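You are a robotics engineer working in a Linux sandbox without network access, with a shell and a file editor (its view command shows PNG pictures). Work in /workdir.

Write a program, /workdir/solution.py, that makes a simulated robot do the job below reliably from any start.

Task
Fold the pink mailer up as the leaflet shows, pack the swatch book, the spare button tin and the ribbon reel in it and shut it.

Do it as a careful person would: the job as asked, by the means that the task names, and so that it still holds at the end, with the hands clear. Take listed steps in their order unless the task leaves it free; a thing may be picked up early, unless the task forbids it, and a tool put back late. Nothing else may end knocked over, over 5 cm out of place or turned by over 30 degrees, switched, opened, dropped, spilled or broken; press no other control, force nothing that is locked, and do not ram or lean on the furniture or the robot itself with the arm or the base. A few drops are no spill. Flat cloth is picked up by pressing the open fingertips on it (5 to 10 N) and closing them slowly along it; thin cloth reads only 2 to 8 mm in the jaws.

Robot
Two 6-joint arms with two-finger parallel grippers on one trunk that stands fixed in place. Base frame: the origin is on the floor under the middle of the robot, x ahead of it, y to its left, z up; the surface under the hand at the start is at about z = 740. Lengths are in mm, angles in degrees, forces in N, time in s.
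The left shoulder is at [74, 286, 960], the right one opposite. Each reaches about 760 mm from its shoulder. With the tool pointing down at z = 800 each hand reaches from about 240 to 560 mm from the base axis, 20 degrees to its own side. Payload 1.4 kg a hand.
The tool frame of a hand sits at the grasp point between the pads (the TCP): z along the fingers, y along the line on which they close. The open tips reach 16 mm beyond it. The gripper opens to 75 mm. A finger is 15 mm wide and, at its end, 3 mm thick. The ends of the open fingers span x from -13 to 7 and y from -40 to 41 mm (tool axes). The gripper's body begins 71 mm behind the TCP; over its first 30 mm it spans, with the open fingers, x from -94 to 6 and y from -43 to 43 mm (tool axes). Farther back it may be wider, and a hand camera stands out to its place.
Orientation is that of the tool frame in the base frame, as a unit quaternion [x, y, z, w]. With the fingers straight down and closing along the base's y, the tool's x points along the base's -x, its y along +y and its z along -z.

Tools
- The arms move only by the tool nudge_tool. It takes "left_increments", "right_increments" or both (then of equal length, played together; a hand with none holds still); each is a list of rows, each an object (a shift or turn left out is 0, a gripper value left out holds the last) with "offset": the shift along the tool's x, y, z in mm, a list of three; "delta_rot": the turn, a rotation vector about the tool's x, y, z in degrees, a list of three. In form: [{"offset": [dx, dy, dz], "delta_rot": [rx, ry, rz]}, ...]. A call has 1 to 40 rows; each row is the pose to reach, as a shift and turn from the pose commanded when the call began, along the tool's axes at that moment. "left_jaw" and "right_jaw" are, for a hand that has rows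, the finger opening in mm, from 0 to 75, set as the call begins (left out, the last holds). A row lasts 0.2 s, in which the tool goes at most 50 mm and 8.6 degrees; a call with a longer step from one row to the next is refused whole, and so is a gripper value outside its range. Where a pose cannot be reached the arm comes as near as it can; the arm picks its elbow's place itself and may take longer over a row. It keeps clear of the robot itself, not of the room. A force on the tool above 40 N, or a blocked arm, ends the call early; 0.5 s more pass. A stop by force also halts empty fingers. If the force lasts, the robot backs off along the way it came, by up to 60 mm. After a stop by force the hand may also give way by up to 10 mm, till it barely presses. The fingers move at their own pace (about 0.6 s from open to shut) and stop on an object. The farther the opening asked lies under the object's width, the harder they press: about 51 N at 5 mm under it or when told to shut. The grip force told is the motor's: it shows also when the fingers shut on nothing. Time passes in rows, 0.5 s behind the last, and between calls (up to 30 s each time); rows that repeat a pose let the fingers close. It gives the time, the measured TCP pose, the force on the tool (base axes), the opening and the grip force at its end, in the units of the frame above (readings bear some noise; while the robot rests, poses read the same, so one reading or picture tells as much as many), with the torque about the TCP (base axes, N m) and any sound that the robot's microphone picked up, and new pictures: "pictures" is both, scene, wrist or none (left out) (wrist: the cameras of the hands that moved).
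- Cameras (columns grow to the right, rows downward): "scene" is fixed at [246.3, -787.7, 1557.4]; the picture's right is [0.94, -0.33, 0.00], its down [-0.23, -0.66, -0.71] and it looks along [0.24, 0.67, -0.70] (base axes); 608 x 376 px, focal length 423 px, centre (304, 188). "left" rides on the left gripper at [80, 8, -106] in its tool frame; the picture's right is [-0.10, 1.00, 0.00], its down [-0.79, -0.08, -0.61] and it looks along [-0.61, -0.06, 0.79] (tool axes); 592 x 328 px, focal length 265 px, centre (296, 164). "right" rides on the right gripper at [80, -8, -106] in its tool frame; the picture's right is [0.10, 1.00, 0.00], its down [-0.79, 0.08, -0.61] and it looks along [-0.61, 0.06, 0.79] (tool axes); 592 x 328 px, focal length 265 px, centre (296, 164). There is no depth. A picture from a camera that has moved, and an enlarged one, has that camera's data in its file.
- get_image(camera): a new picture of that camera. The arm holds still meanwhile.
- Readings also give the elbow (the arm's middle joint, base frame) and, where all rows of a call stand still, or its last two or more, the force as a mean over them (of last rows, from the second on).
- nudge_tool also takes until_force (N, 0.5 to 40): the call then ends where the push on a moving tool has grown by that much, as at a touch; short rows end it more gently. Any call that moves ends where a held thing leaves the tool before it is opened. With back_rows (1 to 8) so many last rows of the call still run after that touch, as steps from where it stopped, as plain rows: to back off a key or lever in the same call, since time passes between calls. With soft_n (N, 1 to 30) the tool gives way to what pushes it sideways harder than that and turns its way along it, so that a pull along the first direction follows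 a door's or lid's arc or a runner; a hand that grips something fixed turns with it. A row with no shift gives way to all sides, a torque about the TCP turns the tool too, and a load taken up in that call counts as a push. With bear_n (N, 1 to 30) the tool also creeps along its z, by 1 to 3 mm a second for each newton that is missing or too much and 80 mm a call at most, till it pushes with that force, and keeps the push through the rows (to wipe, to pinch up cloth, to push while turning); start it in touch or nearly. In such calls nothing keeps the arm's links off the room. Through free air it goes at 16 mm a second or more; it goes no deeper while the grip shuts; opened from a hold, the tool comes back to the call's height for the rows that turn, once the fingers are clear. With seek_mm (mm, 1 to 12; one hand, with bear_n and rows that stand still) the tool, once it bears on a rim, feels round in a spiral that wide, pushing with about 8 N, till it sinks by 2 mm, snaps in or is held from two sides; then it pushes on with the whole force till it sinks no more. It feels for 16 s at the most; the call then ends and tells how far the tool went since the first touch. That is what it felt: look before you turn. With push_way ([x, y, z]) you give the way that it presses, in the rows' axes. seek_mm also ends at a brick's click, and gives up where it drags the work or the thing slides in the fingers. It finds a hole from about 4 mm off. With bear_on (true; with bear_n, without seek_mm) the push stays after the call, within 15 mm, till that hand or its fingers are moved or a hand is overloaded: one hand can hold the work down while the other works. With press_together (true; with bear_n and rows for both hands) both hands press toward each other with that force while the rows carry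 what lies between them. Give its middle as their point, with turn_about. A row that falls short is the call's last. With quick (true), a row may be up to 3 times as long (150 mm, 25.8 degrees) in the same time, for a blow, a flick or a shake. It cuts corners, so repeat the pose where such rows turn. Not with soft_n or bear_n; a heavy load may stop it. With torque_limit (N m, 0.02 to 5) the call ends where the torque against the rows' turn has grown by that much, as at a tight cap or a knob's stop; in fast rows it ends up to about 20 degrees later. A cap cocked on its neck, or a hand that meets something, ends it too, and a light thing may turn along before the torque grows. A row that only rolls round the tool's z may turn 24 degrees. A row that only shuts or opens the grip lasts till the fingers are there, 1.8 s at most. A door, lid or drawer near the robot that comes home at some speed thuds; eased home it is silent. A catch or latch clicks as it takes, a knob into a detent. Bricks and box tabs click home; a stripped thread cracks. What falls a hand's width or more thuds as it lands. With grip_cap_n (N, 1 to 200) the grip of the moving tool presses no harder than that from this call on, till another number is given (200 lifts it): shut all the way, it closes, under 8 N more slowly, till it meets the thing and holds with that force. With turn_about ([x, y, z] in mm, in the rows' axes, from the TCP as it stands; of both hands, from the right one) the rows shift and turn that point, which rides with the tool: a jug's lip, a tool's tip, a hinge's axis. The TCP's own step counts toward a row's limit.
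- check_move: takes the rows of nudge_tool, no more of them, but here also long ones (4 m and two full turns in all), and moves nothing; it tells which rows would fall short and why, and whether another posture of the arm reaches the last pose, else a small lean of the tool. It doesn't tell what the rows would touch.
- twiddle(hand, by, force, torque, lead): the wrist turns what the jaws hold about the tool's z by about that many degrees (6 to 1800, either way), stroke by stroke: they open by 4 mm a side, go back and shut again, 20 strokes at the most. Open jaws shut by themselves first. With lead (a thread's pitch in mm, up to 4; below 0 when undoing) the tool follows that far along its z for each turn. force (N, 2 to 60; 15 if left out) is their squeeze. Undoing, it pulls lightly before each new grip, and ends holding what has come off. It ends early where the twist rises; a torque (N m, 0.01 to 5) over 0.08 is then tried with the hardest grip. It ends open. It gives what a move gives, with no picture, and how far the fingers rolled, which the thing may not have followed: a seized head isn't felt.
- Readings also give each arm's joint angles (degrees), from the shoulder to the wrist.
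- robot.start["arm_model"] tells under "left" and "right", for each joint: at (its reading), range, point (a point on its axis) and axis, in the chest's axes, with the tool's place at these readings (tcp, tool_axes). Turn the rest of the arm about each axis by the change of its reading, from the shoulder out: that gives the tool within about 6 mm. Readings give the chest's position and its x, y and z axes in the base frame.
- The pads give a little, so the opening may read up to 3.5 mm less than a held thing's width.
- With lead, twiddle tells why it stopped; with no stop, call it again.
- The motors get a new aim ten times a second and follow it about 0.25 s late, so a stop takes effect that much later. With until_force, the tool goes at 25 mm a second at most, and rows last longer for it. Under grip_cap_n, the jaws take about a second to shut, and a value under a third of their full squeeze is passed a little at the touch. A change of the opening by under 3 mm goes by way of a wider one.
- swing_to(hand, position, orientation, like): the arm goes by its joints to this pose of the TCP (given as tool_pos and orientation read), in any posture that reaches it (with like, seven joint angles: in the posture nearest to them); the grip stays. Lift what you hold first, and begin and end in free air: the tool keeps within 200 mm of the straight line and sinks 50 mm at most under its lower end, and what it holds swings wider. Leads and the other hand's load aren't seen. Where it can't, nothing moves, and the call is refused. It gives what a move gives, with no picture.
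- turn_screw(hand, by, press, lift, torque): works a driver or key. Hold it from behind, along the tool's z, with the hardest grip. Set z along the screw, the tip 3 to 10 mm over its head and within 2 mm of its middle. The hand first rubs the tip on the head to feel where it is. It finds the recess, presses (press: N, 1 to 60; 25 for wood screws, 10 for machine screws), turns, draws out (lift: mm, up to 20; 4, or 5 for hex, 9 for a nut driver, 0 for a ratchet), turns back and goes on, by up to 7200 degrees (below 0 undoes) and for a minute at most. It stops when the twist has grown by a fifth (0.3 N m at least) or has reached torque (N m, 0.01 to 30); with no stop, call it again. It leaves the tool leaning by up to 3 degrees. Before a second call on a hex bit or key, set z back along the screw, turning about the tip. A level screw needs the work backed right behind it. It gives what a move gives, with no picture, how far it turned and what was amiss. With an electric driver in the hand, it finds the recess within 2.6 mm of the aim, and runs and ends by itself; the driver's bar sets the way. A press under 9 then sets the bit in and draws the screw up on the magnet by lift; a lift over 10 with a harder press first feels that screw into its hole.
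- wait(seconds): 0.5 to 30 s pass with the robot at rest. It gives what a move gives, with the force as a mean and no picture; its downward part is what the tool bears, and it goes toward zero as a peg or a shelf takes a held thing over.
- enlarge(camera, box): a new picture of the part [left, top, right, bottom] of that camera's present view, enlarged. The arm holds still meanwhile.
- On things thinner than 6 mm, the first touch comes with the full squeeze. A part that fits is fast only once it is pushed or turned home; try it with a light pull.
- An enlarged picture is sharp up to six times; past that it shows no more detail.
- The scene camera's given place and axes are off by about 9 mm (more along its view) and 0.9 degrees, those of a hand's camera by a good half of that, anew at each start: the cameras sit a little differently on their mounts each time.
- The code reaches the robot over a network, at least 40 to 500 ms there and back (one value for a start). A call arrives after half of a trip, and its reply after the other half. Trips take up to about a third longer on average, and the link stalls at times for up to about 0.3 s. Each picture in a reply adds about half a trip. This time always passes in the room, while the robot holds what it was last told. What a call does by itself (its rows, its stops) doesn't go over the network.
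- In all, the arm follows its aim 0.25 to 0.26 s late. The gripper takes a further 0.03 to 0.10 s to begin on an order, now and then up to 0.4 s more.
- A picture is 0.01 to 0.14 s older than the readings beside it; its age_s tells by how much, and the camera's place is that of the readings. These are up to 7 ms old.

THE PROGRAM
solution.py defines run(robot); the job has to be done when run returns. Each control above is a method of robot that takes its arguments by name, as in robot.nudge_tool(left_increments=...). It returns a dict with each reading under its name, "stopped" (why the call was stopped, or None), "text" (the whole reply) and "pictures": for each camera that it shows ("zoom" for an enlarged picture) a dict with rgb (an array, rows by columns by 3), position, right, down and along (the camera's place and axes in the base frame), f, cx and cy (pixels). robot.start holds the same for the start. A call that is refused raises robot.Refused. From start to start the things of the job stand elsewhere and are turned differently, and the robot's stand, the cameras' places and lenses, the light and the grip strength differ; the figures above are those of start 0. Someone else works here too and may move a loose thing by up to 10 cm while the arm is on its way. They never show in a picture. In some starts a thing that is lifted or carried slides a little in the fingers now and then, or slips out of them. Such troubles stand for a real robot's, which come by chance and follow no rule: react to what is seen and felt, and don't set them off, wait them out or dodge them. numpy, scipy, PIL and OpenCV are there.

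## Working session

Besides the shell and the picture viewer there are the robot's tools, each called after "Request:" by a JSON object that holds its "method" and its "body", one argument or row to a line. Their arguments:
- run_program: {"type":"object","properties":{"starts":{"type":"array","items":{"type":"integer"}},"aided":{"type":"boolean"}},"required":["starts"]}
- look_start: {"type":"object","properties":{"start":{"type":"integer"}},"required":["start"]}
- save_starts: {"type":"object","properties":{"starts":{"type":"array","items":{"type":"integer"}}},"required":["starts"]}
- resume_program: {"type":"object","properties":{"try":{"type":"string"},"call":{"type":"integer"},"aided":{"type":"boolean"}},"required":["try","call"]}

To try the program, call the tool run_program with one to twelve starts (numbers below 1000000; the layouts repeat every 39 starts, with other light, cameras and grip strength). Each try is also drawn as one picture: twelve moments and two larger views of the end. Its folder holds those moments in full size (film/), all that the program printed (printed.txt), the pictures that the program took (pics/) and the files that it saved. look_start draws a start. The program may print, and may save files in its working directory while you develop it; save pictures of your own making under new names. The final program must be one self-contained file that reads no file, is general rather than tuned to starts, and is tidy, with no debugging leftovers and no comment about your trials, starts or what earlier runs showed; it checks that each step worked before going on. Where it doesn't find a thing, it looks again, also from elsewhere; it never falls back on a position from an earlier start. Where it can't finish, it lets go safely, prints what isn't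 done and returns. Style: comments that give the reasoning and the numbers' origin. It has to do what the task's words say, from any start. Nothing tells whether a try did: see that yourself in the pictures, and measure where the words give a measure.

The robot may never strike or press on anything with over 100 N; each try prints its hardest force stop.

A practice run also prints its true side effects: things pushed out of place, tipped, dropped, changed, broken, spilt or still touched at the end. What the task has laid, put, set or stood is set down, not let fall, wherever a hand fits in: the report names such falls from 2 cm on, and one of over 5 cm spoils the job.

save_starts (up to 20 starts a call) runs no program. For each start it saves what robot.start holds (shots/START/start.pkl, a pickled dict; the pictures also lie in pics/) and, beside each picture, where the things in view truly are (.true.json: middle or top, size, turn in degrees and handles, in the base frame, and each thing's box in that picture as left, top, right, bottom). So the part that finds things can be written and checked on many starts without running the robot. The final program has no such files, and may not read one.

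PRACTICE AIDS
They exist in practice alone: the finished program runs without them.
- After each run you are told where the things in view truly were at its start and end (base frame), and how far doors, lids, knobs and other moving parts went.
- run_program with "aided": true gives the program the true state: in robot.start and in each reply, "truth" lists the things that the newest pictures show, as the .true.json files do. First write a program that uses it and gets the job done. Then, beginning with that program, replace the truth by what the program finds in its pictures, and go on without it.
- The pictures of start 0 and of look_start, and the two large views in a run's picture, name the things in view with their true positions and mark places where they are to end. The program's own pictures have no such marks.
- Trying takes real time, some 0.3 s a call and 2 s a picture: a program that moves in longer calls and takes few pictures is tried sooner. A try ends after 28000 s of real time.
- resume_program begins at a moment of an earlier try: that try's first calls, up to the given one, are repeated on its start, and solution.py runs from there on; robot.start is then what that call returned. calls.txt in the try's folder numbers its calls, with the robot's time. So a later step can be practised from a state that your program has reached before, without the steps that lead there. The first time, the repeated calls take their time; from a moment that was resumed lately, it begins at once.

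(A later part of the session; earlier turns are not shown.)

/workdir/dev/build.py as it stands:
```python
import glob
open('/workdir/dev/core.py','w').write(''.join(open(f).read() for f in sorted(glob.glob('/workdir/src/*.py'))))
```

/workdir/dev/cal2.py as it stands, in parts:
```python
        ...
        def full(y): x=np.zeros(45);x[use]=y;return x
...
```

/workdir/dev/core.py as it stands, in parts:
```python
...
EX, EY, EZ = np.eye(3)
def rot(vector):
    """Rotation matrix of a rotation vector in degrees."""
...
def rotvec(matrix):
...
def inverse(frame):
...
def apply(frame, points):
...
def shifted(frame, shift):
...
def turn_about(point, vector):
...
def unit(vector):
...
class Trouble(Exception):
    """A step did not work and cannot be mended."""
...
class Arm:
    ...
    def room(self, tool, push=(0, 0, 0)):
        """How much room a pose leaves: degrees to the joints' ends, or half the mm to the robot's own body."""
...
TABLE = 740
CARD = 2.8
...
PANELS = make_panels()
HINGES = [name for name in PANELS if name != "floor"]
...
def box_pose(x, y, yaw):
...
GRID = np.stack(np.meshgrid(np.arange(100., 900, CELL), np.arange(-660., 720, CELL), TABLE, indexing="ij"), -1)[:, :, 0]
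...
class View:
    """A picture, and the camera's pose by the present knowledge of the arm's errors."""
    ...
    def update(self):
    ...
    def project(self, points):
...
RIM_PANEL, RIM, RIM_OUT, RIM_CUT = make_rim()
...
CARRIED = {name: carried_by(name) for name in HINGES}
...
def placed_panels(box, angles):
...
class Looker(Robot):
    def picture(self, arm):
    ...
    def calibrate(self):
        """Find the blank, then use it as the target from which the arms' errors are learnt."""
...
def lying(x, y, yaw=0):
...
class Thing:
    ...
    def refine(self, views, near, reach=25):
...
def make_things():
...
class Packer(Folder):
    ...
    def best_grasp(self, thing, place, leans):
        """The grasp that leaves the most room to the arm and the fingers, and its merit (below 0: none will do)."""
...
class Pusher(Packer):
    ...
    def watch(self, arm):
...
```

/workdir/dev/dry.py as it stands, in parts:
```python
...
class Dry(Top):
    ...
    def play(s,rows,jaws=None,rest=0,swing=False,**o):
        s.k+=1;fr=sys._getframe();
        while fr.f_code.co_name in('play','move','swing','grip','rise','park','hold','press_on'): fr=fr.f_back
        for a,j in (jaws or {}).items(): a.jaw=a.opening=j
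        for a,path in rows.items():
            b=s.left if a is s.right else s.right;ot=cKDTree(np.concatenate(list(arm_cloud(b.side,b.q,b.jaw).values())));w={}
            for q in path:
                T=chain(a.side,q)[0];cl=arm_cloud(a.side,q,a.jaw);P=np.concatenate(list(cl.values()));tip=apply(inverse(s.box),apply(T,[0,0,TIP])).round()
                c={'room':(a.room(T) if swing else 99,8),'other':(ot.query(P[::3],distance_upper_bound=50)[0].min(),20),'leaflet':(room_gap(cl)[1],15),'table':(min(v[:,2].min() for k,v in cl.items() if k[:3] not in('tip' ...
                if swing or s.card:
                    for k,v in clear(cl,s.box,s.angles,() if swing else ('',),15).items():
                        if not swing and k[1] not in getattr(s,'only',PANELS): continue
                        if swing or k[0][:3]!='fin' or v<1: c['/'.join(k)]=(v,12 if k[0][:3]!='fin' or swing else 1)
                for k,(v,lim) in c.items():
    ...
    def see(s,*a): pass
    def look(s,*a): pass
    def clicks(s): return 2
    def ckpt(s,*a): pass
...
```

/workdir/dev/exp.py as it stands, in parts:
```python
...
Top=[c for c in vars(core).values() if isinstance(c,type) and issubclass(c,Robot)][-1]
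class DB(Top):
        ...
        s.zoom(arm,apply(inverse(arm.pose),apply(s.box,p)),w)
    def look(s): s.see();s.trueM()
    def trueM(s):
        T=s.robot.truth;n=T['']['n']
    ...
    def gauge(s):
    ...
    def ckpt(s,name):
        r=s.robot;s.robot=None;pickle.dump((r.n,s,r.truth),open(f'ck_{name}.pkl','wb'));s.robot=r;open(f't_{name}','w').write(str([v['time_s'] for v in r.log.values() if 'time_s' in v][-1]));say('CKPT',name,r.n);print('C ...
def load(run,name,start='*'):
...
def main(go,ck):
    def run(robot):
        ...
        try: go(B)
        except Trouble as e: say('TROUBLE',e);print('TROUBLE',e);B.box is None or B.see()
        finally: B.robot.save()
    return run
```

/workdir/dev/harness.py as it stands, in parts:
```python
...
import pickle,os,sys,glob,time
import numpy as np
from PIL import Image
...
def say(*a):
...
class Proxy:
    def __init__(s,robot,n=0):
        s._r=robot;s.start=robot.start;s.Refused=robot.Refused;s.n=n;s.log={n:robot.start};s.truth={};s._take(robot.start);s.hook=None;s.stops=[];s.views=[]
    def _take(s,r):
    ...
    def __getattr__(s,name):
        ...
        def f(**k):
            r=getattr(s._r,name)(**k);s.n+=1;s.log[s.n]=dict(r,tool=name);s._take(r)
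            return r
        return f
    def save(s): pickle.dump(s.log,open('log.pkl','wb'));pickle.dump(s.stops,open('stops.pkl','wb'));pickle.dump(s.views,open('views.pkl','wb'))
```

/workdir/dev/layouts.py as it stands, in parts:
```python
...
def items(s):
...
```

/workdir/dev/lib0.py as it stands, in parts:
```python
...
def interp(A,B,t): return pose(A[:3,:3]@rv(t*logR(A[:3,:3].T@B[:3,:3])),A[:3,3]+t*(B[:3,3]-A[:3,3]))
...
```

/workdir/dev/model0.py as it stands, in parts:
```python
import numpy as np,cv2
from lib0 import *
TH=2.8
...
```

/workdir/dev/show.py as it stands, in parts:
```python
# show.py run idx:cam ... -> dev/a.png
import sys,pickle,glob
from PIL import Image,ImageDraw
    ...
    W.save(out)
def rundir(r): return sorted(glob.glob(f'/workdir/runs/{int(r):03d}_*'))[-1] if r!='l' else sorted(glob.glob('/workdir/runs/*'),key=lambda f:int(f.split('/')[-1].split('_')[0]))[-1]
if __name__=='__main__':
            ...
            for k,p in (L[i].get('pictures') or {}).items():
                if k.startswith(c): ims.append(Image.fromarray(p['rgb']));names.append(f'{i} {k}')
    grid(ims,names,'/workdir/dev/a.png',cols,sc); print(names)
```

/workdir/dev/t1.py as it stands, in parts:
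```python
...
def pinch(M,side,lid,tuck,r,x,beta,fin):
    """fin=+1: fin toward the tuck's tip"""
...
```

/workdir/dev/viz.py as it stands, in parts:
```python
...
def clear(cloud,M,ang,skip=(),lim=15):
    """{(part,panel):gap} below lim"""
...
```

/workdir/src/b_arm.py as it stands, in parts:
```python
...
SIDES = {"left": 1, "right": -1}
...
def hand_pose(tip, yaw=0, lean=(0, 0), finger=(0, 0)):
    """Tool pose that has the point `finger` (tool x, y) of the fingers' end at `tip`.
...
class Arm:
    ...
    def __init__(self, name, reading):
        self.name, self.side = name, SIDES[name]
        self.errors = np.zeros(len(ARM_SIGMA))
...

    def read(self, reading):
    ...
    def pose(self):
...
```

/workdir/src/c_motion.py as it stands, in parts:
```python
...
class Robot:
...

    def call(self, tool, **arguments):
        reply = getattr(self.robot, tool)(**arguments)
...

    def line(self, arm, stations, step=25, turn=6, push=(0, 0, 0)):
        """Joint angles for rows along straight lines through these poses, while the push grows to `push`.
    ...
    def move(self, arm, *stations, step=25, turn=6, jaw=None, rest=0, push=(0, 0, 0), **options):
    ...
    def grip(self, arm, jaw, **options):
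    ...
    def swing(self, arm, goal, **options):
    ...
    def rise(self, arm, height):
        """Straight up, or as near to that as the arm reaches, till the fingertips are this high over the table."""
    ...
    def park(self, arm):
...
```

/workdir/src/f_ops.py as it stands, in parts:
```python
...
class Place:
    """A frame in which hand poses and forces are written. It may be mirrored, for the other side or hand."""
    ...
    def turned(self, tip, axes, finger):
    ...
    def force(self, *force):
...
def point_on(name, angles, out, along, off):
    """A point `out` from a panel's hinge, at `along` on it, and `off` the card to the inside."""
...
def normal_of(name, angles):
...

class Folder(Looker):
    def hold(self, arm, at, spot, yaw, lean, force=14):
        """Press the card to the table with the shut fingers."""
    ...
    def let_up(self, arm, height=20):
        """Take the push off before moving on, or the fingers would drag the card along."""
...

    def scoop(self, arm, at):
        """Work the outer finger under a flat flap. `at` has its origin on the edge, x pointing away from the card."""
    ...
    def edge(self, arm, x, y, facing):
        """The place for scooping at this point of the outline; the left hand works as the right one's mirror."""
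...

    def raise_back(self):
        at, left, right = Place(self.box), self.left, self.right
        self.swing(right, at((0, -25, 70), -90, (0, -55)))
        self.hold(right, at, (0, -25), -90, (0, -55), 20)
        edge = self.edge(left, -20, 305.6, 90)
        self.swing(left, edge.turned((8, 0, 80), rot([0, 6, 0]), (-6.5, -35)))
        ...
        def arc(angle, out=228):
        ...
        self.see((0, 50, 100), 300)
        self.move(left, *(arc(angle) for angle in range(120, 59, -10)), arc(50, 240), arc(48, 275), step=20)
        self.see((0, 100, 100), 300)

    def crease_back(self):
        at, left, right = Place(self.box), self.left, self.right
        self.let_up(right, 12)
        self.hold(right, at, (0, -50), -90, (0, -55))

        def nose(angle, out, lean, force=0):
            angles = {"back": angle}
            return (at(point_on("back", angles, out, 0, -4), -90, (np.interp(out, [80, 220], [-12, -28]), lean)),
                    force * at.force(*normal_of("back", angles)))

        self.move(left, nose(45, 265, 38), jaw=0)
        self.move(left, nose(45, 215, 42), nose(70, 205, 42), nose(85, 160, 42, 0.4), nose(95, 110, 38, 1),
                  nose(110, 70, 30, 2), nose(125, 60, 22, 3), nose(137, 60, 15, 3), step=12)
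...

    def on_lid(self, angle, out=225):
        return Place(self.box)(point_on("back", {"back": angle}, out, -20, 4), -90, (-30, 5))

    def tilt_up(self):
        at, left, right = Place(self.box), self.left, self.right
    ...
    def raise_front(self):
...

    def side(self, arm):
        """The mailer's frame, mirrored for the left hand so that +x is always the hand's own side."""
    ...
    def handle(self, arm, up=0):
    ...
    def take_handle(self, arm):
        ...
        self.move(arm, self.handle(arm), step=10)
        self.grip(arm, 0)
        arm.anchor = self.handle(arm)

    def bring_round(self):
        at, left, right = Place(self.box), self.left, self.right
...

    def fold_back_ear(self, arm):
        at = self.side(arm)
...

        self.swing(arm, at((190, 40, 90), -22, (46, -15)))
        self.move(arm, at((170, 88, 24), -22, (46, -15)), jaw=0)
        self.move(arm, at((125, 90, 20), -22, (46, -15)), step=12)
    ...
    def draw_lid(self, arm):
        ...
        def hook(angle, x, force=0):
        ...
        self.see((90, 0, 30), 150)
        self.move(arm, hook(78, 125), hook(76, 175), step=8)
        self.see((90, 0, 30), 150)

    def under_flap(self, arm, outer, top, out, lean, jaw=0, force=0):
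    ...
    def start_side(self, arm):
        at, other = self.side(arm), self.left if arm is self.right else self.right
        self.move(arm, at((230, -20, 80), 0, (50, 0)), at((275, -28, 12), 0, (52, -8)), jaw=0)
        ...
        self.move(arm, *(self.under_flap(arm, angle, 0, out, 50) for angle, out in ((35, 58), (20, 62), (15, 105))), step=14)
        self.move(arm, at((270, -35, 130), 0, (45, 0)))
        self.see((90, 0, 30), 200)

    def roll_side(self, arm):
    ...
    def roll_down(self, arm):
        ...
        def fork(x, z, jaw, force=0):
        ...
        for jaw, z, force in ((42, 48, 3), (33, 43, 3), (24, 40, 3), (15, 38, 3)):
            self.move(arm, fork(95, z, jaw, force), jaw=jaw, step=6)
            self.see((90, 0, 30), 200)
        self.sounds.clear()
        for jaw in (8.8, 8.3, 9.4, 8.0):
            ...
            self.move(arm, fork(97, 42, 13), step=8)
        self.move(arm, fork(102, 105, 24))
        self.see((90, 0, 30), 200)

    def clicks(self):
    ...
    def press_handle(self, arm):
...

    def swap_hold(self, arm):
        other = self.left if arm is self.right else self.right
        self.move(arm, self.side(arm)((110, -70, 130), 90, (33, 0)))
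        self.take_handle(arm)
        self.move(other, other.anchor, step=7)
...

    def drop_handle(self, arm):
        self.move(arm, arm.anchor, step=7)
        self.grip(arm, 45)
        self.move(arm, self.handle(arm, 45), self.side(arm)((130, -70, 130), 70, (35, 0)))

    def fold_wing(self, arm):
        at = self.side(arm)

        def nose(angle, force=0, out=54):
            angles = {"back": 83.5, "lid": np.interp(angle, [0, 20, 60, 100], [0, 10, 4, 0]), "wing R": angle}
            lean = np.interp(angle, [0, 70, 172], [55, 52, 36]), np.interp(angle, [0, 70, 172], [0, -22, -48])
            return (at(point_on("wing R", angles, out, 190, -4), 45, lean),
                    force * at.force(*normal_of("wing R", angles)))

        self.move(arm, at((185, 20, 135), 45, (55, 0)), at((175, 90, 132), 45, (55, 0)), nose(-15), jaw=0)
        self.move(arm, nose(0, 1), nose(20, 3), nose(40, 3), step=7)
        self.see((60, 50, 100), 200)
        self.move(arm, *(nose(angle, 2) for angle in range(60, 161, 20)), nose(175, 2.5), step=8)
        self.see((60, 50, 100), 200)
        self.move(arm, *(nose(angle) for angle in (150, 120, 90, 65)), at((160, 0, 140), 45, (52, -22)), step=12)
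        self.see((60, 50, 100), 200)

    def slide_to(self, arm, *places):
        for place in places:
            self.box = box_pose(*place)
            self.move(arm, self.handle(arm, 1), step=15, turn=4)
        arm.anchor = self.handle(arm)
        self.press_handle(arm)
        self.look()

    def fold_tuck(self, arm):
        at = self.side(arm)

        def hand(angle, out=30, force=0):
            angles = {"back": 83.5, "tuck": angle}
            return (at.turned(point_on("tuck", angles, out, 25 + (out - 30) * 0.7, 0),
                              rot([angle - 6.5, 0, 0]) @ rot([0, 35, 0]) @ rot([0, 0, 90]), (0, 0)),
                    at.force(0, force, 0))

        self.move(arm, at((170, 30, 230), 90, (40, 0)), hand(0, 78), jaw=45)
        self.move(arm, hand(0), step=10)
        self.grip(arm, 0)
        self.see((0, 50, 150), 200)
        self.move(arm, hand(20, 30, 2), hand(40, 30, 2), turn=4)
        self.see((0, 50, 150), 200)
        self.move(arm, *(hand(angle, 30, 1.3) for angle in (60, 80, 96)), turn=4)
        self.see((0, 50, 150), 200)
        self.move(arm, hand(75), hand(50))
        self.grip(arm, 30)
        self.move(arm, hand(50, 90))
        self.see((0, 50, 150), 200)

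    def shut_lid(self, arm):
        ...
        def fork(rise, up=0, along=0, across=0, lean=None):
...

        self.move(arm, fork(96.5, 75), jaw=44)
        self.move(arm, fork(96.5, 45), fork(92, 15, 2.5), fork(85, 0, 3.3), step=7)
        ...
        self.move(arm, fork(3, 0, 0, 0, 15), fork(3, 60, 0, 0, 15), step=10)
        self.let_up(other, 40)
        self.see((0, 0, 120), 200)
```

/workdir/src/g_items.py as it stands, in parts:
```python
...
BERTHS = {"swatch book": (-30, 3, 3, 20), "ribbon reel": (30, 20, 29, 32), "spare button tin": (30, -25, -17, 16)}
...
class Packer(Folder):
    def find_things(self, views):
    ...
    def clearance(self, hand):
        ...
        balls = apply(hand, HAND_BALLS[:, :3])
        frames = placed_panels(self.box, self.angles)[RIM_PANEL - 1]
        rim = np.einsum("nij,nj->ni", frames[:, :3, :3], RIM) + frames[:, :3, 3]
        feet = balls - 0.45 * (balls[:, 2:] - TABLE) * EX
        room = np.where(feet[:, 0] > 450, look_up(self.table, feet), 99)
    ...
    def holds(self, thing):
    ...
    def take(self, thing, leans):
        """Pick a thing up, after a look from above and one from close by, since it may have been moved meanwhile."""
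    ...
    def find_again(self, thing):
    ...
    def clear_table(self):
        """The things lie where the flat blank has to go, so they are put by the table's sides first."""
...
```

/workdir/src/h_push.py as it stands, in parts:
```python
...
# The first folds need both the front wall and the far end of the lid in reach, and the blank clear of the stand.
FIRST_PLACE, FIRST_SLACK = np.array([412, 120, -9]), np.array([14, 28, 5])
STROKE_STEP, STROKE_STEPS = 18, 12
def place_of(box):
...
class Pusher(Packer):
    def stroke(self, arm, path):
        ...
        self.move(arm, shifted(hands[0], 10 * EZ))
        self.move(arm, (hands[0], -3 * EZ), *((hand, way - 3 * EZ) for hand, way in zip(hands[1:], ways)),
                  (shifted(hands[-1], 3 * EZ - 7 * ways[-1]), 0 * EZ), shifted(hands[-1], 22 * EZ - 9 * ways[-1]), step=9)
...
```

```bash
cd /workdir; cp -r src bak/src_0300; cat > src/e4_look.py <<'E'


# ---------------------------------------------------------------- looking at the mailer while it is folded

def rim_at(box, angles):
    frames = placed_panels(box, angles)[RIM_PANEL - 1]
    return np.einsum("nij,nj->ni", frames[:, :3, :3], RIM) + frames[:, :3, 3]


class Watcher(Looker):
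    def look_at(self, arm, hinges, far):
        """A picture from the hand's own side, with these panels in its upper half, which the fingers leave free."""
        moving = np.any([CARRIED[name] for name in hinges or ["floor"] if name in HINGES] or [RIM_PANEL == 1], axis=0)
        target = (rim_at(self.box, self.angles)[moving].mean(0) + self.box[:3, 3] + 30 * EZ) / 2
        spot = np.array([320, self.box[1, 3] + far * arm.side, TABLE + 220])
        x, y, z = target - spot
        # The camera is 80 mm beside and 122 mm over the fingertips, and looks 37 degrees off the fingers' line.
        lean = math.degrees(math.atan2(math.hypot(x, y) + 80, 122 - z)) - 37 - 12
        self.move(arm, hand_pose(spot, math.degrees(math.atan2(y, x)), -lean * unit([x, y])), step=32, turn=7, rest=2)
        view = self.picture(arm)
        size = np.array(view.rgb.shape[1::-1])
        corner = np.clip(view.project(target) - size / 4, 0, size / 2)
        reply = self.call("enlarge", camera=arm.name, box=np.r_[corner, corner + size / 2].astype(int).tolist())
        return view, View(reply["pictures"]["zoom"], arm)

    def look(self, arm, *hinges, far=290):
        self.look_at(arm, hinges, far)
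E
python3 - <<'E'
import re
p='/workdir/src/f_ops.py';s=open(p).read()
def rep(a,b,n=1):
    global s
    assert s.count(a)>=1,a
    s=s.replace(a,b,n)
rep("class Folder(Looker):","class Folder(Watcher):")
rep('''    def scoop(self''','''    def pinch(self, arm):
        """Shut the fingers and tell whether there is card between them."""
        self.grip(arm, 0)
        return 1 < arm.opening < 2 * CARD

    def insist(self, fold, arm, hinge, wanted, needed, far=290):
        """Creased card springs back: fold and look until the panel stays at the angle wanted, or at least needed."""
        for _ in range(3):
            fold(arm)
            self.angles[hinge] = wanted
            self.look(arm, hinge, far=far)
            if self.angles[hinge] >= wanted:
                return
        if self.angles[hinge] < needed:
            raise Trouble(f"the mailer's {hinge} does not stay folded")

    def scoop(self''')
rep('''    def raise_back(self):
        at, left, right = Place(self.box), self.left, self.right
        self.swing(right, at((0, -25, 70), -90, (0, -55)))
        self.hold(right, at, (0, -25), -90, (0, -55), 20)
''','''    def raise_back(self, left):
        at = Place(self.box)
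''')
rep("arc(50, 240), arc(48, 275), step=20)","arc(50, 240), arc(48, 290), step=20)")
rep('''    def crease_back(self):
        at, left, right = Place(self.box), self.left, self.right
        self.let_up(right, 12)
        self.hold(right, at, (0, -50), -90, (0, -55))

''','''    def crease_back(self, left):
        at, first = Place(self.box), min(self.angles["back"] - 5, 60)

''')
rep('''nose(45, 265, 38), jaw=0)
        self.move(left, nose(45, 215, 42),''','''nose(first, 275, 38), jaw=0)
        self.move(left, nose(first, 215, 42),''')
rep('''    def on_lid(self''','''    def fold_back(self):
        left, right = self.left, self.right
        self.swing(right, Place(self.box)((0, -25, 70), -90, (0, -55)))
        self.hold(right, Place(self.box), (0, -25), -90, (0, -55), 20)
        self.insist(self.raise_back, left, "back", 30, 20, 400)
        self.let_up(right, 12)
        self.hold(right, Place(self.box), (0, -50), -90, (0, -55))
        self.insist(self.crease_back, left, "back", 76, 68, 400)
        self.let_up(right)
        self.move(right, Place(self.box)((40, -150, 60), -90, (0, -50)))

    def on_lid(self''')
a=s.index("    def tilt_up(self)");b=s.index("    def side(self")
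s=s[:a]+'''    def raise_front(self, right):
        left, first = self.left, self.angles.get("front", 0) + 10

        def hand(angle, tilt=0, out=50):
            frame = turn_about(PANELS["back"].pivot, (-tilt, 0, 0))
            tip = point_on("front", {"front": angle}, out, 22 + (50 - out) / 2, 0)
            return Place(self.box).turned(apply(frame, tip),
                                          rot([90 - angle - tilt, 0, 0]) @ rot([0, -25, 0]) @ rot([0, 0, -90]), (0, 0))

        self.move(right, Place(self.box)((40, -150, 60), -90, (0, -50)))
        self.move(left, self.on_lid(68, 285), self.on_lid(100, 285), self.on_lid(100), jaw=0)
        self.move(left, *(self.on_lid(angle) for angle in (90, 80, 70, 60, 52, 46)), step=14)
        self.see((0, 0, 60), 300)
        self.move(right, hand(first, 20, 95), jaw=75)
        self.move(right, hand(first, 20), step=12)
        held = self.pinch(right)
        self.see((0, 0, 60), 300)
        self.move(left, self.on_lid(60), self.on_lid(70, 285))
        if not held:
            self.move(right, hand(first, 20, 100))
            return
        self.move(right, hand(25, 10), hand(45, 1), step=8, turn=4)
        self.box = box_pose(395, 90, -5)
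        self.move(right, hand(60, 1), step=10)
        self.move(right, *(hand(angle) for angle in range(75, 106, 15)), turn=5, push=(0, 0, -3))
        self.see((0, 0, 60), 300)
        self.move(right, *(hand(angle) for angle in (90, 70, 52)))
        self.grip(right, 30)
        self.move(right, hand(52, 0, 100))

    def crease_front(self, right):
        at = Place(self.box)

        def nose(angle, force=0, out=56):
            angles = {"front": angle}
            return (at(point_on("front", angles, out, -30, -4), -90, (0, -50)),
                    force * at.force(*normal_of("front", angles)))

        self.move(right, nose(28, 0, 105), jaw=0)
        self.move(right, nose(28), nose(45), nose(60, 1), nose(80, 2), nose(95, 3), step=8)
        self.see((0, -50, 30))
        self.move(right, nose(110, 3), nose(125, 3), nose(137, 3), step=8)
        self.move(right, nose(158, 13, 54), step=4)
        self.see((0, -50, 30))
        self.move(right, nose(125), nose(100), nose(70, 0, 70), nose(55, 0, 110), step=12)

    def fold_front(self):
        left, right = self.left, self.right
        self.insist(self.raise_front, right, "front", 40, 34)
        self.move(left, self.on_lid(95, 280), Place(self.box)((-55, 20, 110), -90, (-10, 0)))
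        self.hold(left, Place(self.box), (-55, 30), -90, (-10, 0), 18)
        self.insist(self.crease_front, right, "front", 79, 70)

'''+s[b:]
rep('''        self.grip(arm, 0)
        arm.anchor = self.handle(arm)
''','''        if not self.pinch(arm):
            raise Trouble(f"the {arm.name} hand found no front wall to hold")
        arm.anchor, self.angles["front"] = self.handle(arm), 90
''')
a=s.index("    def bring_round(self)");b=s.index("    def fold_back_ear(self")
s=s[:a]+'''    def slide(self, arm, *places):
        for place in places:
            self.box = box_pose(*place)
            self.move(arm, self.handle(arm, 1), step=15, turn=4)
        arm.anchor = self.handle(arm)
        self.press_handle(arm)
        self.look(self.other(arm))

    def bring_round(self):
        self.park(self.right)
        self.let_up(self.left, 90)
        self.take_handle(self.left)
        self.slide(self.left, (385, 150, -20), (370, 185, -45), (375, 150, -70), (380, 70, -90), (378, 0, -90))

'''+s[b:]
rep("        self.swing(arm, at((190, 40, 90), -22, (46, -15)))\n        self.move(arm, at((170, 88, 24), -22, (46, -15)), jaw=0)",
    "        self.move(arm, at((190, 40, 90), -22, (46, -15)), at((170, 88, 24), -22, (46, -15)), jaw=0)")
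rep("at, other = self.side(arm), self.left if arm is self.right else self.right","at, other = self.side(arm), self.other(arm)")
rep('''        self.move(arm, at((270, -35, 130), 0, (45, 0)))
        self.see((90, 0, 30), 200)
''','''        self.move(arm, at((270, -35, 130), 0, (45, 0)))
''')
rep('''        self.move(arm, hook(78, 125), hook(76, 175), step=8)
        self.see((90, 0, 30), 150)
''','''        self.move(arm, hook(78, 125), hook(76, 175), step=8)
''')
rep('''            self.move(arm, fork(95, z, jaw, force), jaw=jaw, step=6)
            self.see((90, 0, 30), 200)
''','''            self.move(arm, fork(95, z, jaw, force), jaw=jaw, step=6)
        self.see((90, 0, 30), 200)
''')
rep('''        self.move(arm, fork(102, 105, 24))
        self.see((90, 0, 30), 200)
''','''        self.move(arm, fork(102, 105, 24))
''')
a=s.index("    def swap_hold(self");b=s.index("    def fold_wing(self")
s=s[:a]+'''    def drop_handle(self, arm):
        self.move(arm, arm.anchor, step=7)
        self.grip(arm, 45)
        self.move(arm, self.handle(arm, 45), self.side(arm)((130, -70, 130), 70, (35, 0)))

    def swap_hold(self, arm):
        self.move(arm, self.side(arm)((110, -70, 130), 90, (33, 0)))
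        self.take_handle(arm)
        self.drop_handle(self.other(arm))
        self.press_handle(arm)
        self.look(self.other(arm))

    def fold_ears(self, arm):
        self.insist(self.fold_back_ear, arm, "back ear " + arm.end, 78, 65)
        self.insist(self.fold_front_ear, arm, "front ear " + arm.end, 78, 65)

    def fold_side(self, arm):
        outer, top, inner = (f"{name} {arm.end}" for name in ("outer", "top", "inner"))
        self.insist(self.start_side, arm, outer, 16, 14)
        if arm is self.left:
            self.insist(self.draw_lid, arm, "back", 79, 76)
        self.roll_side(arm)
        self.angles.update({outer: 90, top: 82, inner: 97})
        self.look(arm, outer, top, inner)
        if self.clicks() < 2 and self.angles[top] + self.angles[inner] < 170:
            raise Trouble(f"the tabs of the {arm.name} wall did not lock")

    def fold_sides(self):
        left, right = self.left, self.right
        self.fold_ears(right)
        self.swap_hold(right)
        self.ckpt("swap1")
        self.fold_ears(left)
        self.fold_side(left)
        self.swap_hold(left)
        self.ckpt("swap2")
        self.fold_side(right)
        self.drop_handle(left)
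        self.look(left)
        for arm in (left, right):
            self.park(arm)

'''+s[b:]
rep('''at((160, 0, 140), 45, (52, -22)), step=12)
        self.see((60, 50, 100), 200)
''','''at((160, 0, 140), 45, (52, -22)), step=12)
''')
a=s.index("    def slide_to(self");b=s.index("    def fold_tuck(self")
s=s[:a]+s[b:]
rep('''        self.move(arm, at((170, 30, 230), 90, (40, 0)), hand(0, 78), jaw=45)
        self.move(arm, hand(0), step=10)
        self.grip(arm, 0)
        self.see((0, 50, 150), 200)
        self.move(arm, hand(20, 30, 2), hand(40, 30, 2), turn=4)
        self.see((0, 50, 150), 200)
        self.move(arm, *(hand(angle, 30, 1.3) for angle in (60, 80, 96)), turn=4)
        self.see((0, 50, 150), 200)
        self.move(arm, hand(75), hand(50))
        self.grip(arm, 30)
        self.move(arm, hand(50, 90))
        self.see((0, 50, 150), 200)
''','''        angle, beside = self.angles.get("tuck", 0), at((170, 30, 245), 90, (40, 0))
        self.move(arm, beside, hand(angle, 78), jaw=45)
        self.move(arm, hand(angle), step=10)
        if self.pinch(arm):
            self.move(arm, *(hand(turn, 30, 2 if turn < 50 else 1.3) for turn in (20, 40, 60, 80, 96) if turn > angle),
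                      turn=4)
            self.see((0, 50, 150), 200)
            angle = 50
            self.move(arm, hand(75), hand(angle))
        self.grip(arm, 30)
        self.move(arm, hand(angle, 90), beside)

    def fold_flaps(self):
        left, right = self.left, self.right
        self.move(left, self.side(left)((130, -70, 130), 70, (35, 0)))
        self.take_handle(left)
        self.press_handle(left)
        self.look(right)
        self.insist(self.fold_wing, right, "wing R", 86, 82)
        self.swap_hold(right)
        self.insist(self.fold_wing, left, "wing L", 86, 82)
        self.slide(right, (360, -40, -50))
        self.ckpt("wings")
        self.insist(self.fold_tuck, left, "tuck", 40, 30)
        self.drop_handle(right)
        self.look(left)
''')
rep('''        other = self.left if arm is self.right else self.right
        at = self.side(arm)
        self.move(other, self.side(other)((100''','''        at, other = self.side(arm), self.other(arm)
        self.move(other, self.side(other)((100''')
rep("self.move(arm, fork(96.5, 75), jaw=44)","self.move(arm, at((150, 60, 270), 90, (30, 0)), fork(96.5, 95), jaw=44)\n        self.move(arm, fork(96.5, 75))")
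rep('''        self.let_up(other, 40)
        self.see((0, 0, 120), 200)
''','''        self.let_up(other, 60)

    def shut(self):
        self.shut_lid(self.left)
        self.park(self.right)
        self.angles.update(lid=92, tuck=88)
        self.look(self.left, "lid")
        self.park(self.left)
        if self.angles["back"] + self.angles["lid"] < 170:
            raise Trouble("the lid does not stay shut")
''')
open(p,'w').write(s)

p='/workdir/src/b_arm.py';s=open(p).read()
rep("self.name, self.side = name, SIDES[name]","self.name, self.side, self.end = name, SIDES[name], name[0].upper()")
open(p,'w').write(s)
p='/workdir/src/c_motion.py';s=open(p).read()
rep("    def call(self",'''    def other(self, arm):
        return self.left if arm is self.right else self.right

    def call(self''')
open(p,'w').write(s)
p='/workdir/src/h_push.py';s=open(p).read()
rep("(hand, way - 3 * EZ)","(hand, 2 * way - 3 * EZ)")
s+='''

# ---------------------------------------------------------------- the job

class Job(Pusher):
    def steps(self):
        return [("start", self.prepare), ("A", self.push_into_place), ("back", self.fold_back), ("front", self.fold_front),
                ("C", self.bring_round), ("tray", self.fold_sides), ("packed", self.pack_all), ("flaps", self.fold_flaps),
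                ("shut", self.shut)]

    def prepare(self):
        self.find_things(self.calibrate())
        self.clear_table()
'''
open(p,'w').write(s)
p='/workdir/src/g_items.py';s=open(p).read()
rep('''        frames = placed_panels(self.box, self.angles)[RIM_PANEL - 1]
        rim = np.einsum("nij,nj->ni", frames[:, :3, :3], RIM) + frames[:, :3, 3]
''','''        rim = rim_at(self.box, self.angles)
''')
s+='''
    def lies_inside(self, thing):
        """Look steeply down into the tray."""
        arm = thing.arm
        self.move(arm, self.side(arm)((109, -15, 156), 90, (-25, 0)), jaw=75, rest=2)
        views = [self.picture(arm)]
        return any(thing.refine(views, self.box @ pose(rot([0, 0, yaw]), CARD / 2 * EZ), 72)[1] > 0.45
                   for yaw in ((0,) if thing.round else range(0, 180, 30)))

    def pack(self, thing):
        arm, (x, y, slid, lean) = thing.arm, BERTHS[thing.name]

        def hand(x, y, height):
            return Place(self.box)((x, y, CARD / 2 + 3 + lean / 10 + height), 0, (0, -lean))

        # It is carried low as far as it can be, and enters the tray near the middle: if it has slid in the
        # fingers, it then meets a wall's face and not its edge.
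        beside, over = hand(-210 * arm.side, -20, 22), hand(x, y / 3, 95)
        legs = (([beside], 30), ([hand(-165 * arm.side, -10, 95), over], 30),
                ([hand(x, y / 3, 72), hand(x, y, 25), hand(x, y, 12)], 12), ([hand(x, y, 0), hand(x, slid, 0)], 5))
        for _ in range(4):
            self.take(thing, (lean,))
            for number, (stations, step) in enumerate(legs):
                self.move(arm, *stations, step=step)
                packed = self.holds(thing)
                if not packed:
                    break
            self.grip(arm, thing.width + 8 if packed else 0, grip_cap_n=200)
            if number > 0:
                self.rise(arm, 60)
                self.move(arm, over, step=15)
                packed = packed or self.lies_inside(thing)
                self.see((0, 0, 0), 150)
                self.move(arm, hand(-190 * arm.side, -40, 130))
            if packed:
                self.park(arm)
                return
            self.find_again(thing)
        raise Trouble(f"the {thing.name} could not be packed")

    def pack_all(self):
        for thing in self.things:
            self.pack(thing)
'''
open(p,'w').write(s)
E
python3 dev/build.py; cat dev/t3.py
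```

```text
from dry import *
from truebox import true_box
import time
# worst-case-ish leaflets
LX={16:510,2:560,8:560,32:640}
T=make_things()
for t,p in zip(T,[(300,520,0),(370,-430,0),(280,-430,0)]): t.place=lying(*p)
rng=np.random.default_rng(0)
print(make_strokes()[0].shape)
for s in (0,1,3,7,9,10,16,24,25,29,32,34,38):
    lx=LX.get(s,635);free=((GRID[...,0]>205)&(abs(GRID[...,1]-50)<560)&~((GRID[...,0]>lx)&(GRID[...,1]<-60+40*(s in LX)))).astype('u1')
    tab=CELL*(cv2.distanceTransform(free,cv2.DIST_L2,5)-cv2.distanceTransform(1-free,cv2.DIST_L2,5))
    t0=time.time();P=PushPlanner(tab,T);p=np.array(true_box(s));o=[];t1=time.time()
    try:
      while P.off(p).max()>1 and len(o)<20:
        side,path,q=P.first_stroke(p);k=len(path)/12;p=q+rng.normal(size=3)*[3+6*k,3+6*k,1+2*k];o.append(f"{'rl'[side>0]}{len(path)-1}:{q[0]:.0f},{q[1]:.0f},{q[2]:.0f}")
    except Trouble as e: o.append('FAIL')
    print(s,round(t1-t0,1),round(time.time()-t1,1),*o)
```

```bash
cd /workdir; python3 - <<'E'
p='/workdir/src/f_ops.py';s=open(p).read()
s=s.replace('''        self.let_up(right)
        self.move(right, Place(self.box)((40, -150, 60), -90, (0, -50)))

''','''        self.let_up(right)

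''')
open(p,'w').write(s)
p='/workdir/src/e4_look.py';s=open(p).read()
s=s.replace('''        self.move(arm, hand_pose(spot, math.degrees(math.atan2(y, x)), -lean * unit([x, y])), step=32, turn=7, rest=2)
''','''        yaw = np.clip(math.degrees(math.atan2(y, x)), -64, 64)
        self.move(arm, hand_pose(spot, yaw, -lean * unit([x, y])), step=32, turn=7, rest=2)
''').replace('''        moving = np.any([CARRIED[name] for name in hinges or ["floor"] if name in HINGES] or [RIM_PANEL == 1], axis=0)
''','''        moving = np.any([CARRIED[name] for name in hinges] or [RIM_PANEL == 1], axis=0)
''')
open(p,'w').write(s)
p='/workdir/dev/dry.py';s=open(p).read()
s=s.replace("    def look(s,*a): pass\n","""    def look(s,arm,*h,far=290):
        NOM={'back':48 if s.angles.get('back',0)<40 else 83,'front':52 if s.angles.get('front',0)<50 else 88,'tuck':50,'lid':92}
        for k in h: s.angles[k]=NOM.get(k,(25 if s.angles[k]<50 else 90) if k[:3]=='out' else s.angles[k] if k[:3] in('top','inn') else 91)
        c=s.card;s.card=True;s.free=True
        try: s.look_at(arm,h,far)
        except StopIteration: pass
        s.card=c;s.free=False
    def picture(s,arm): raise StopIteration
    def pinch(s,arm): arm.jaw=arm.opening=2.5;return True
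""").replace("clear(cl,s.box,s.angles,() if swing else ('',),15)","clear(cl,s.box,s.angles,() if swing or getattr(s,'free',0) else ('',),15)").replace("'hold','press_on')","'hold','press_on','look_at','look')")
open(p,'w').write(s)
E
python3 dev/build.py; cat > dev/t2.py <<'E'
from dry import *
import sys
D=Dry(box_pose(*map(float,sys.argv[1:4])))
for a in D.arms.values(): D.watch(a)
D.fold_back();D.fold_front();D.bring_round()
if len(sys.argv)>4:
    D.fold_sides()
    D.things=make_things();D.table=np.full(GRID.shape[:2],99.)
    for t,p in zip(D.things,[(320,520,0),(310,-440,0),(312,-528,0)]):
        t.place=lying(*p);t.arm=D.left if p[1]>0 else D.right
    def take(t,l):
        g,m=D.best_grasp(t,t.place,l);print(t.name,m);D.swing(t.arm,shifted(t.place@g,70*EZ));D.move(t.arm,shifted(t.place@g,24*EZ),jaw=t.width)
    D.take=take;D.holds=lambda t:True;D.card=True
    D.pack_all()
    D.move(D.right,Place(D.box)((30,0,110),0,(0,-16)))
    try: D.lies_inside(D.things[1])
    except StopIteration: pass
    D.move(D.right,Place(D.box)((190,-40,135),0,(0,-16)));D.park(D.right);D.card=False
    D.fold_flaps();D.shut()
E
cd dev; time python3 t2.py 412 120 -9 1 2>&1 | cut -c1-210
```

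```text
insist:1046 l room 3@[-105.  320.  223.] q[-31.  21.  79.  85.  71. -75.]
crease_back:1101 l room 2@[-86. 326. 203.] q[-32.  29.  73.  86.  66. -75.]
insist:1046 l room 5@[-134.  342.  199.] q[-33.  20.  85.  83.  77. -91.]
raise_front:1136 l room 7@[-141.  360.  223.] q[-35.  15.  86.  81.  78. -95.]
take_handle:1188 l room 7@[-48. -56.  50.] q[ 49.  22. 124.   9. 112.  39.]
slide:1196 l room 0@[-48. -56.  51.] q[ 39.   8. 145.  -4. 100.  16.]
slide:1196 l room 1@[ -0. -78.  51.] q[ 36.   4. 149.  -6.  95.   8.]
insist:1046 l room 7@[-235.    9.  176.] q[ -1.  34.  77.  81.  64. -13.]
swatch book 7.358418698357859
take:12 l room 5@[-520.  -58.   28.] q[-43.  23. 125.  17.  77. -41.]
pack:1617 l room 6@[-496.  -55.   28.] q[-39.  21. 128.  15.  78. -37.]
pack:1617 l wristlink/tuck 12@[-30.   3.   6.]
ribbon reel 19.700000000000003
spare button tin 22.900000000000002
lies_inside:1598 r fin-1/tuck -1@[ 66.  -8. 130.] rail/tuck 0@[ 60.  -7. 127.] room 1@[109. -15. 156.] q[ 45.  45.  67.  87. 107. -42.]
<module>:18 r room 4@[115. -17. 154.] q[ 44.  42.  70.  84. 106. -37.]
slide:1196 r room 8@[ 48. -56.  51.] q[  23.   32.  106.   53.   59. -110.]
press_handle:1318 r room 8@[ 48. -56.  50.] q[  23.   32.  106.   53.   59. -110.]
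drop_handle:1321 r room 8@[ 48. -56.  50.] q[  23.   32.  106.   53.   59. -110.]
drop_handle:1323 r room 7@[130. -70. 130.] q[  10.   35.   82.   81.   60. -105.]
real	0m11.530s
user	0m11.416s
sys	0m0.103s
```

```bash
cd /workdir/dev; cat > t3.py <<'E'
from dry import *
import json,glob
for s in (16,2,8,32,5):
    for f in glob.glob(f'../shots/{s}/pics/*scene.true.json'):
        J=json.load(open(f));J=J if isinstance(J,list) else J.get('things',J)
        print(s,[{k:v for k,v in x.items() if k!='box'} for x in J if x['name']=='leaflet'])
D=Dry(box_pose(400,90,-5))
for yaw in (-20,-35,-50,-65,-80,-90):
    print(yaw,'x:',list(range(370,431,10)))
    for y in (0,50,100,150,200,250):
        r=[]
        for x in range(370,431,10):
            D.box=box_pose(x,y,yaw);P=rim_at(D.box,dict(back=83,front=90));P=P[P[:,2]<TABLE+20]
            r.append(f"{D.left.room(D.handle(D.left,1)):3.0f}/{np.maximum(510-P[:,0],P[:,1]+20).min():<4.0f}")
        print('  ',y,*r)
E
python3 t3.py | cut -c1-250
```

```text
16 []
2 []
8 []
32 []
5 []
-20 x: [370, 380, 390, 400, 410, 420, 430]
   0  -7/-83   -2/-90    3/-98    8/-105  13/-111  18/-111  23/-111
   50  -7/-61   -2/-61    3/-61    8/-61   13/-61   18/-61   23/-61 
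   100  -7/-11   -2/-11    3/-11    8/-11   13/-11   18/-11   23/-11 
   150  -7/39    -2/39     3/39     8/39    13/39    18/39    23/39  
   200  -7/89    -2/89     3/89     8/89    13/89    18/89    23/89  
   250  -7/139   -2/139    3/139    8/139   13/139   18/139   23/139 
-35 x: [370, 380, 390, 400, 410, 420, 430]
   0  -2/-84    3/-91    8/-97   13/-102  18/-108  23/-114  28/-121
   50  -2/-64    3/-71    8/-76   13/-81   18/-87   23/-94   28/-100
   100  -2/-44    3/-50    8/-55   13/-60   18/-61   23/-61   28/-61 
   150  -2/-11    3/-11    8/-11   13/-11   18/-11   23/-11   28/-11 
   200  -2/39     3/39     8/39    13/39    18/39    23/39    28/39  
   250  -2/89     3/89     8/89    13/89    18/89    23/89    28/89  
-50 x: [370, 380, 390, 400, 410, 420, 430]
   0  10/-55   15/-65   20/-75   25/-85   30/-95   35/-105  40/-115
   50  10/-55   15/-65   20/-75   25/-85   30/-89   35/-94   40/-99 
   100  10/-44   15/-49   20/-53   25/-57   30/-62   35/-67   39/-71 
   150  10/-17   15/-21   20/-25   25/-31   30/-36   32/-40   34/-44 
   200  10/10    15/6     20/1     25/1     27/1     29/1     32/1   
   250  10/51    15/51    20/51    25/51    27/51    30/51    32/51  
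-65 x: [370, 380, 390, 400, 410, 420, 430]
   0  27/-9    32/-19   37/-29   42/-39   47/-49   51/-59   53/-69 
   50  27/-9    32/-19   37/-29   40/-39   42/-49   44/-59   46/-69 
   100  27/-9    30/-19   32/-29   34/-39   37/-49   39/-59   41/-69 
   150  24/-9    27/-19   29/-29   31/-33   33/-37   36/-39   38/-42 
   200  24/11    26/8     28/5     30/1     33/-2    35/-5    38/-9  
   250  26/45    28/41    30/38    33/36    35/33    37/29    39/27  
-80 x: [370, 380, 390, 400, 410, 420, 430]
   0  44/48    46/38    48/28    50/18    52/8     54/-2    57/-12 
   50  37/48    39/38    42/28    44/18    46/8     49/-2    51/-12 
   100  33/48    35/38    38/28    40/18    42/8     45/-2    47/-12 
   150  31/48    34/38    36/28    38/18    41/8     43/-2    46/-12 
   200  32/48    35/38    37/28    39/18    40/8     40/-2    40/-10 
   250  26/48    26/40    27/36    27/35    28/34    28/32    29/30  
-90 x: [370, 380, 390, 400, 410, 420, 430]
   0  47/81    49/71    52/61    54/51    56/41    59/31    60/21  
   50  42/81    44/71    46/61    49/51    51/41    54/31    56/21  
   100  38/81    41/71    43/61    46/51    48/41    47/31    47/21  
   150  38/81    38/71    38/61    37/51    37/41    37/31    37/22  
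   200  25/81    25/72    25/62    25/54    26/46    26/37    26/27  
   250  12/87    13/77    13/68    14/58    14/48    15/39    15/29  
```

```bash
cd /workdir; python3 - <<'E'
def edit(p,*pairs):
    s=open(p).read()
    for a,b in zip(pairs[::2],pairs[1::2]):
        assert a in s,a
        s=s.replace(a,b,1)
    open(p,'w').write(s)
edit('src/f_ops.py',"box_pose(395, 90, -5)","box_pose(404, 98, -5)",
 "(385, 150, -20), (370, 185, -45), (375, 150, -70), (380, 70, -90), (378, 0, -90))","(405, 180, -25), (384, 200, -45), (372, 195, -65), (374, 110, -82), (378, 0, -90))")
edit('src/e4_look.py',"""        self.move(arm, hand_pose(spot, yaw, -lean * unit([x, y])), step=32, turn=7, rest=2)
""","""        hands = [hand_pose(spot, yaw, -lean * unit([x, y]) - [back, 0]) for back in (0, 7, 14, 21)]
        self.move(arm, max(hands, key=lambda hand: min(arm.room(hand), 12)), step=32, turn=7, rest=2)
""")
edit('src/g_items.py',"""        self.move(arm, self.side(arm)((109, -15, 156), 90, (-25, 0)), jaw=75, rest=2)
        views = [self.picture(arm)]
""","""        beside = self.side(arm)((200, -30, 140), 90, (0, -14))
        self.move(arm, beside, self.side(arm)((112, -15, 140), 90, (-22, -14)), jaw=75, rest=2)
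        views = [self.picture(arm)]
        self.move(arm, beside)
""","""                self.move(arm, over, step=15)
                packed = packed or self.lies_inside(thing)
                self.see((0, 0, 0), 150)
                self.move(arm, hand(-190 * arm.side, -40, 130))
""","""                self.move(arm, over, hand(-190 * arm.side, -40, 115), step=20)
                packed = packed or self.lies_inside(thing)
                self.see((0, 0, 0), 150)
""")
edit('dev/t2.py',"""    D.move(D.right,Place(D.box)((30,0,110),0,(0,-16)))
""","""    D.move(D.right,Place(D.box)((190,-40,120),0,(0,-16)))
""")
open('dev/ed.py','w').write('''def edit(p,*pairs):
    p='/workdir/'+p;s=open(p).read()
    for a,b in zip(pairs[::2],pairs[1::2]):
        assert a in s,a
        s=s.replace(a,b,1)
    open(p,'w').write(s)
''')
E
python3 dev/build.py; cd dev; python3 t2.py 412 120 -9 1 2>&1 | cut -c1-210; for p in "398 92 -14" "426 148 -4" "426 92 -14" "398 148 -4" "426 148 -14" "398 92 -4"; do echo $p;  python3 t2.py $p | cut -c1-180; done
```

```text
crease_back:1102 l room 7@[-86. 326. 203.] q[-33.  25.  79.  81.  64. -75.]
insist:1047 l room 7@[-235.    9.  176.] q[ -1.  34.  77.  81.  64. -13.]
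swatch book 7.358418698357859
take:12 l room 5@[-520.  -58.   28.] q[-43.  23. 125.  17.  77. -41.]
pack:1620 l room 6@[-496.  -55.   28.] q[-39.  21. 128.  15.  78. -37.]
pack:1620 l wristlink/tuck 12@[-30.   3.   6.]
ribbon reel 19.700000000000003
spare button tin 22.900000000000002
slide:1197 r room 8@[ 48. -56.  51.] q[  23.   32.  106.   53.   59. -110.]
press_handle:1319 r room 8@[ 48. -56.  50.] q[  23.   32.  106.   53.   59. -110.]
drop_handle:1322 r room 8@[ 48. -56.  50.] q[  23.   32.  106.   53.   59. -110.]
drop_handle:1324 r room 7@[130. -70. 130.] q[  10.   35.   82.   81.   60. -105.]
398 92 -14
426 148 -4
insist:1047 l room 7@[-86. 315. 224.] q[-35.  20.  80.  81.  67. -73.]
crease_back:1102 l room 5@[-75. 332. 203.] q[-37.  28.  75.  83.  64. -77.]
426 92 -14
398 148 -4
insist:1047 l room 7@[-70. 316. 224.] q[-36.  19.  82.  81.  67. -74.]
crease_back:1102 l room 6@[-60. 333. 203.] q[-38.  26.  78.  82.  64. -78.]
426 148 -14
raise_back:1088 l room 3@[-23. 254.  60.] q[-26.  67.  47.  84.  52. -46.]
raise_back:1091 l room 8@[-24. 221. 231.] q[-23.  34.  64.  80.  51. -37.]
insist:1047 l room 2@[-83. 268. 227.] q[-29.  30.  67.  86.  61. -61.]
crease_back:1102 l room -2@[-45. 282. 192.] q[-30.  46.  52.  90.  52. -59.]
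crease_back:1103 l room 6@[  0. 246. 171.] q[-27.  50.  55.  82.  42. -44.]
398 92 -4
```

```bash
cd /workdir/dev; python3 - <<'E'
from ed import edit
edit('src/h_push.py',"np.array([412, 120, -9]), np.array([14, 28, 5])","np.array([409, 114, -8]), np.array([13, 25, 5])")
edit('src/f_ops.py',"np.interp(out, [80, 220], [-12, -28])","np.interp(out, [80, 220, 275], [-12, -30, -40])")
edit('dev/exp.py',"    def look(s): s.see();s.trueM()\n",'''    def trueA(s):
        import re
        A={}
        for k,v in s.robot.truth.items():
            if 'now' in v:
                e={'right':' R','left ':' L'}.get(k[:5],'');k=re.sub('right |left | wall$| flap|wall ','',k).replace('lid wing','wing');A[k+e]=(v['now'],v['n'])
        return A
    def look(s,arm,*h,far=290):
        n0=s.robot.n;prior=s.box,dict(s.angles);V=s.look_at(arm,h,far);s.see((0,20,40),260);A=s.trueA();T=s.trueM()
        s.robot.looks.append(dict(n=n0,arm=arm.name,hinges=h,views=V,prior=prior,box=T,angles=A,other=s.other(arm).pose,tilt=s.robot.truth['']['tilt']))
        s.angles.update({k:v[0] for k,v in A.items() if k in h and v[1]>n0})
        say('   LOOK',arm.name,place_of(T),'prior off',apply(inverse(T),prior[0][:3,3])[:2],rotvec(inverse(T)@prior[0])[2].round(1),{k:round(s.angles[k]) for k in h})
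    def calibrate(s):
        v=Top.calibrate(s);s.gauge();say('misfit',len(s.misfit),np.sqrt((s.misfit**2).mean()).round(2));del s.views;return v
    def work(s,after=None,until=None):
        st=s.steps();names=[n for n,_ in st]
        for n,f in st[names.index(after)+1 if after else 0:]:
            f();s.ckpt(n);s.done=n
            if n==until: break
''',
"say('CKPT',name,r.n);print('CKPT',name,r.n)","say('CKPT',name,r.n)",
"        finally: B.robot.save()","        finally: print('reached',getattr(B,'done',None));B.robot.save()",
"B.box is None or B.see()","B.box is None or B.see((0,20,40),300,'left','right')")
edit('dev/harness.py',"s.views=[]","s.views=[];s.looks=[]","pickle.dump(s.views,open('views.pkl','wb'))","pickle.dump(s.views,open('views.pkl','wb'));pickle.dump(s.looks,open('looks.pkl','wb'))")
E
python3 build.py; for p in "422 139 -13" "396 89 -3"; do echo $p;  python3 t2.py $p | cut -c1-180; done; cd ..; cat > solution.py <<'E'
import sys,time
sys.path.insert(0,'/workdir/dev')
from exp import *
def go(B):
    B.work()
run=main(go,None)
E
df -h /workdir | tail -1; du -sh runs
```

```text
422 139 -13
insist:1047 l room 4@[-98. 285. 225.] q[-30.  25.  73.  84.  64. -67.]
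crease_back:1102 l room 6@[-106.  318.  202.] q[-36.  28.  75.  82.  60. -80.]
396 89 -3
/dev/vda        252G  2.9G   79G   4% /
1.4G	runs
```

```bash
cd /workdir/dev; ls ../runs/066_start0/pics | head -5; ls ../runs/065_start0/pics | head -5; python3 - <<'E'
from ed import edit
edit('dev/harness.py',"s.log[s.n]=dict(r,tool=name)","s.log[s.n]=dict(r,tool=name,pictures={k:{**p,'rgb':None,'jpg':cv2.imencode('.jpg',p['rgb'],[1,92])[1]} for k,p in (r.get('pictures') or {}).items()})","import numpy as np","import numpy as np,cv2\ncv2.setNumThreads(1)")
edit('dev/show.py',"Image.fromarray(p['rgb'])","Image.fromarray(p['rgb'] if p['rgb'] is not None else cv2.imdecode(p['jpg'],1))","import sys,pickle,glob","import sys,pickle,glob,cv2",
"""def rundir(r): return sorted(glob.glob(f'/workdir/runs/{int(r):03d}_*'))[-1]""","""def rundir(r): return sorted(glob.glob(f'/workdir/runs/{int(r.split("/")[0]):03d}_start{r.split("/")[1] if "/" in r else "*"}'))[-1]""")
edit('dev/exp.py',"views=V,","views=pickle.dumps(V),")
E
cd ..
```

```text
089_right.json
089_right.png
092_right.json
092_right.png
103_left.json
000_left.json
000_left.png
000_right.json
000_right.png
000_scene.json
```

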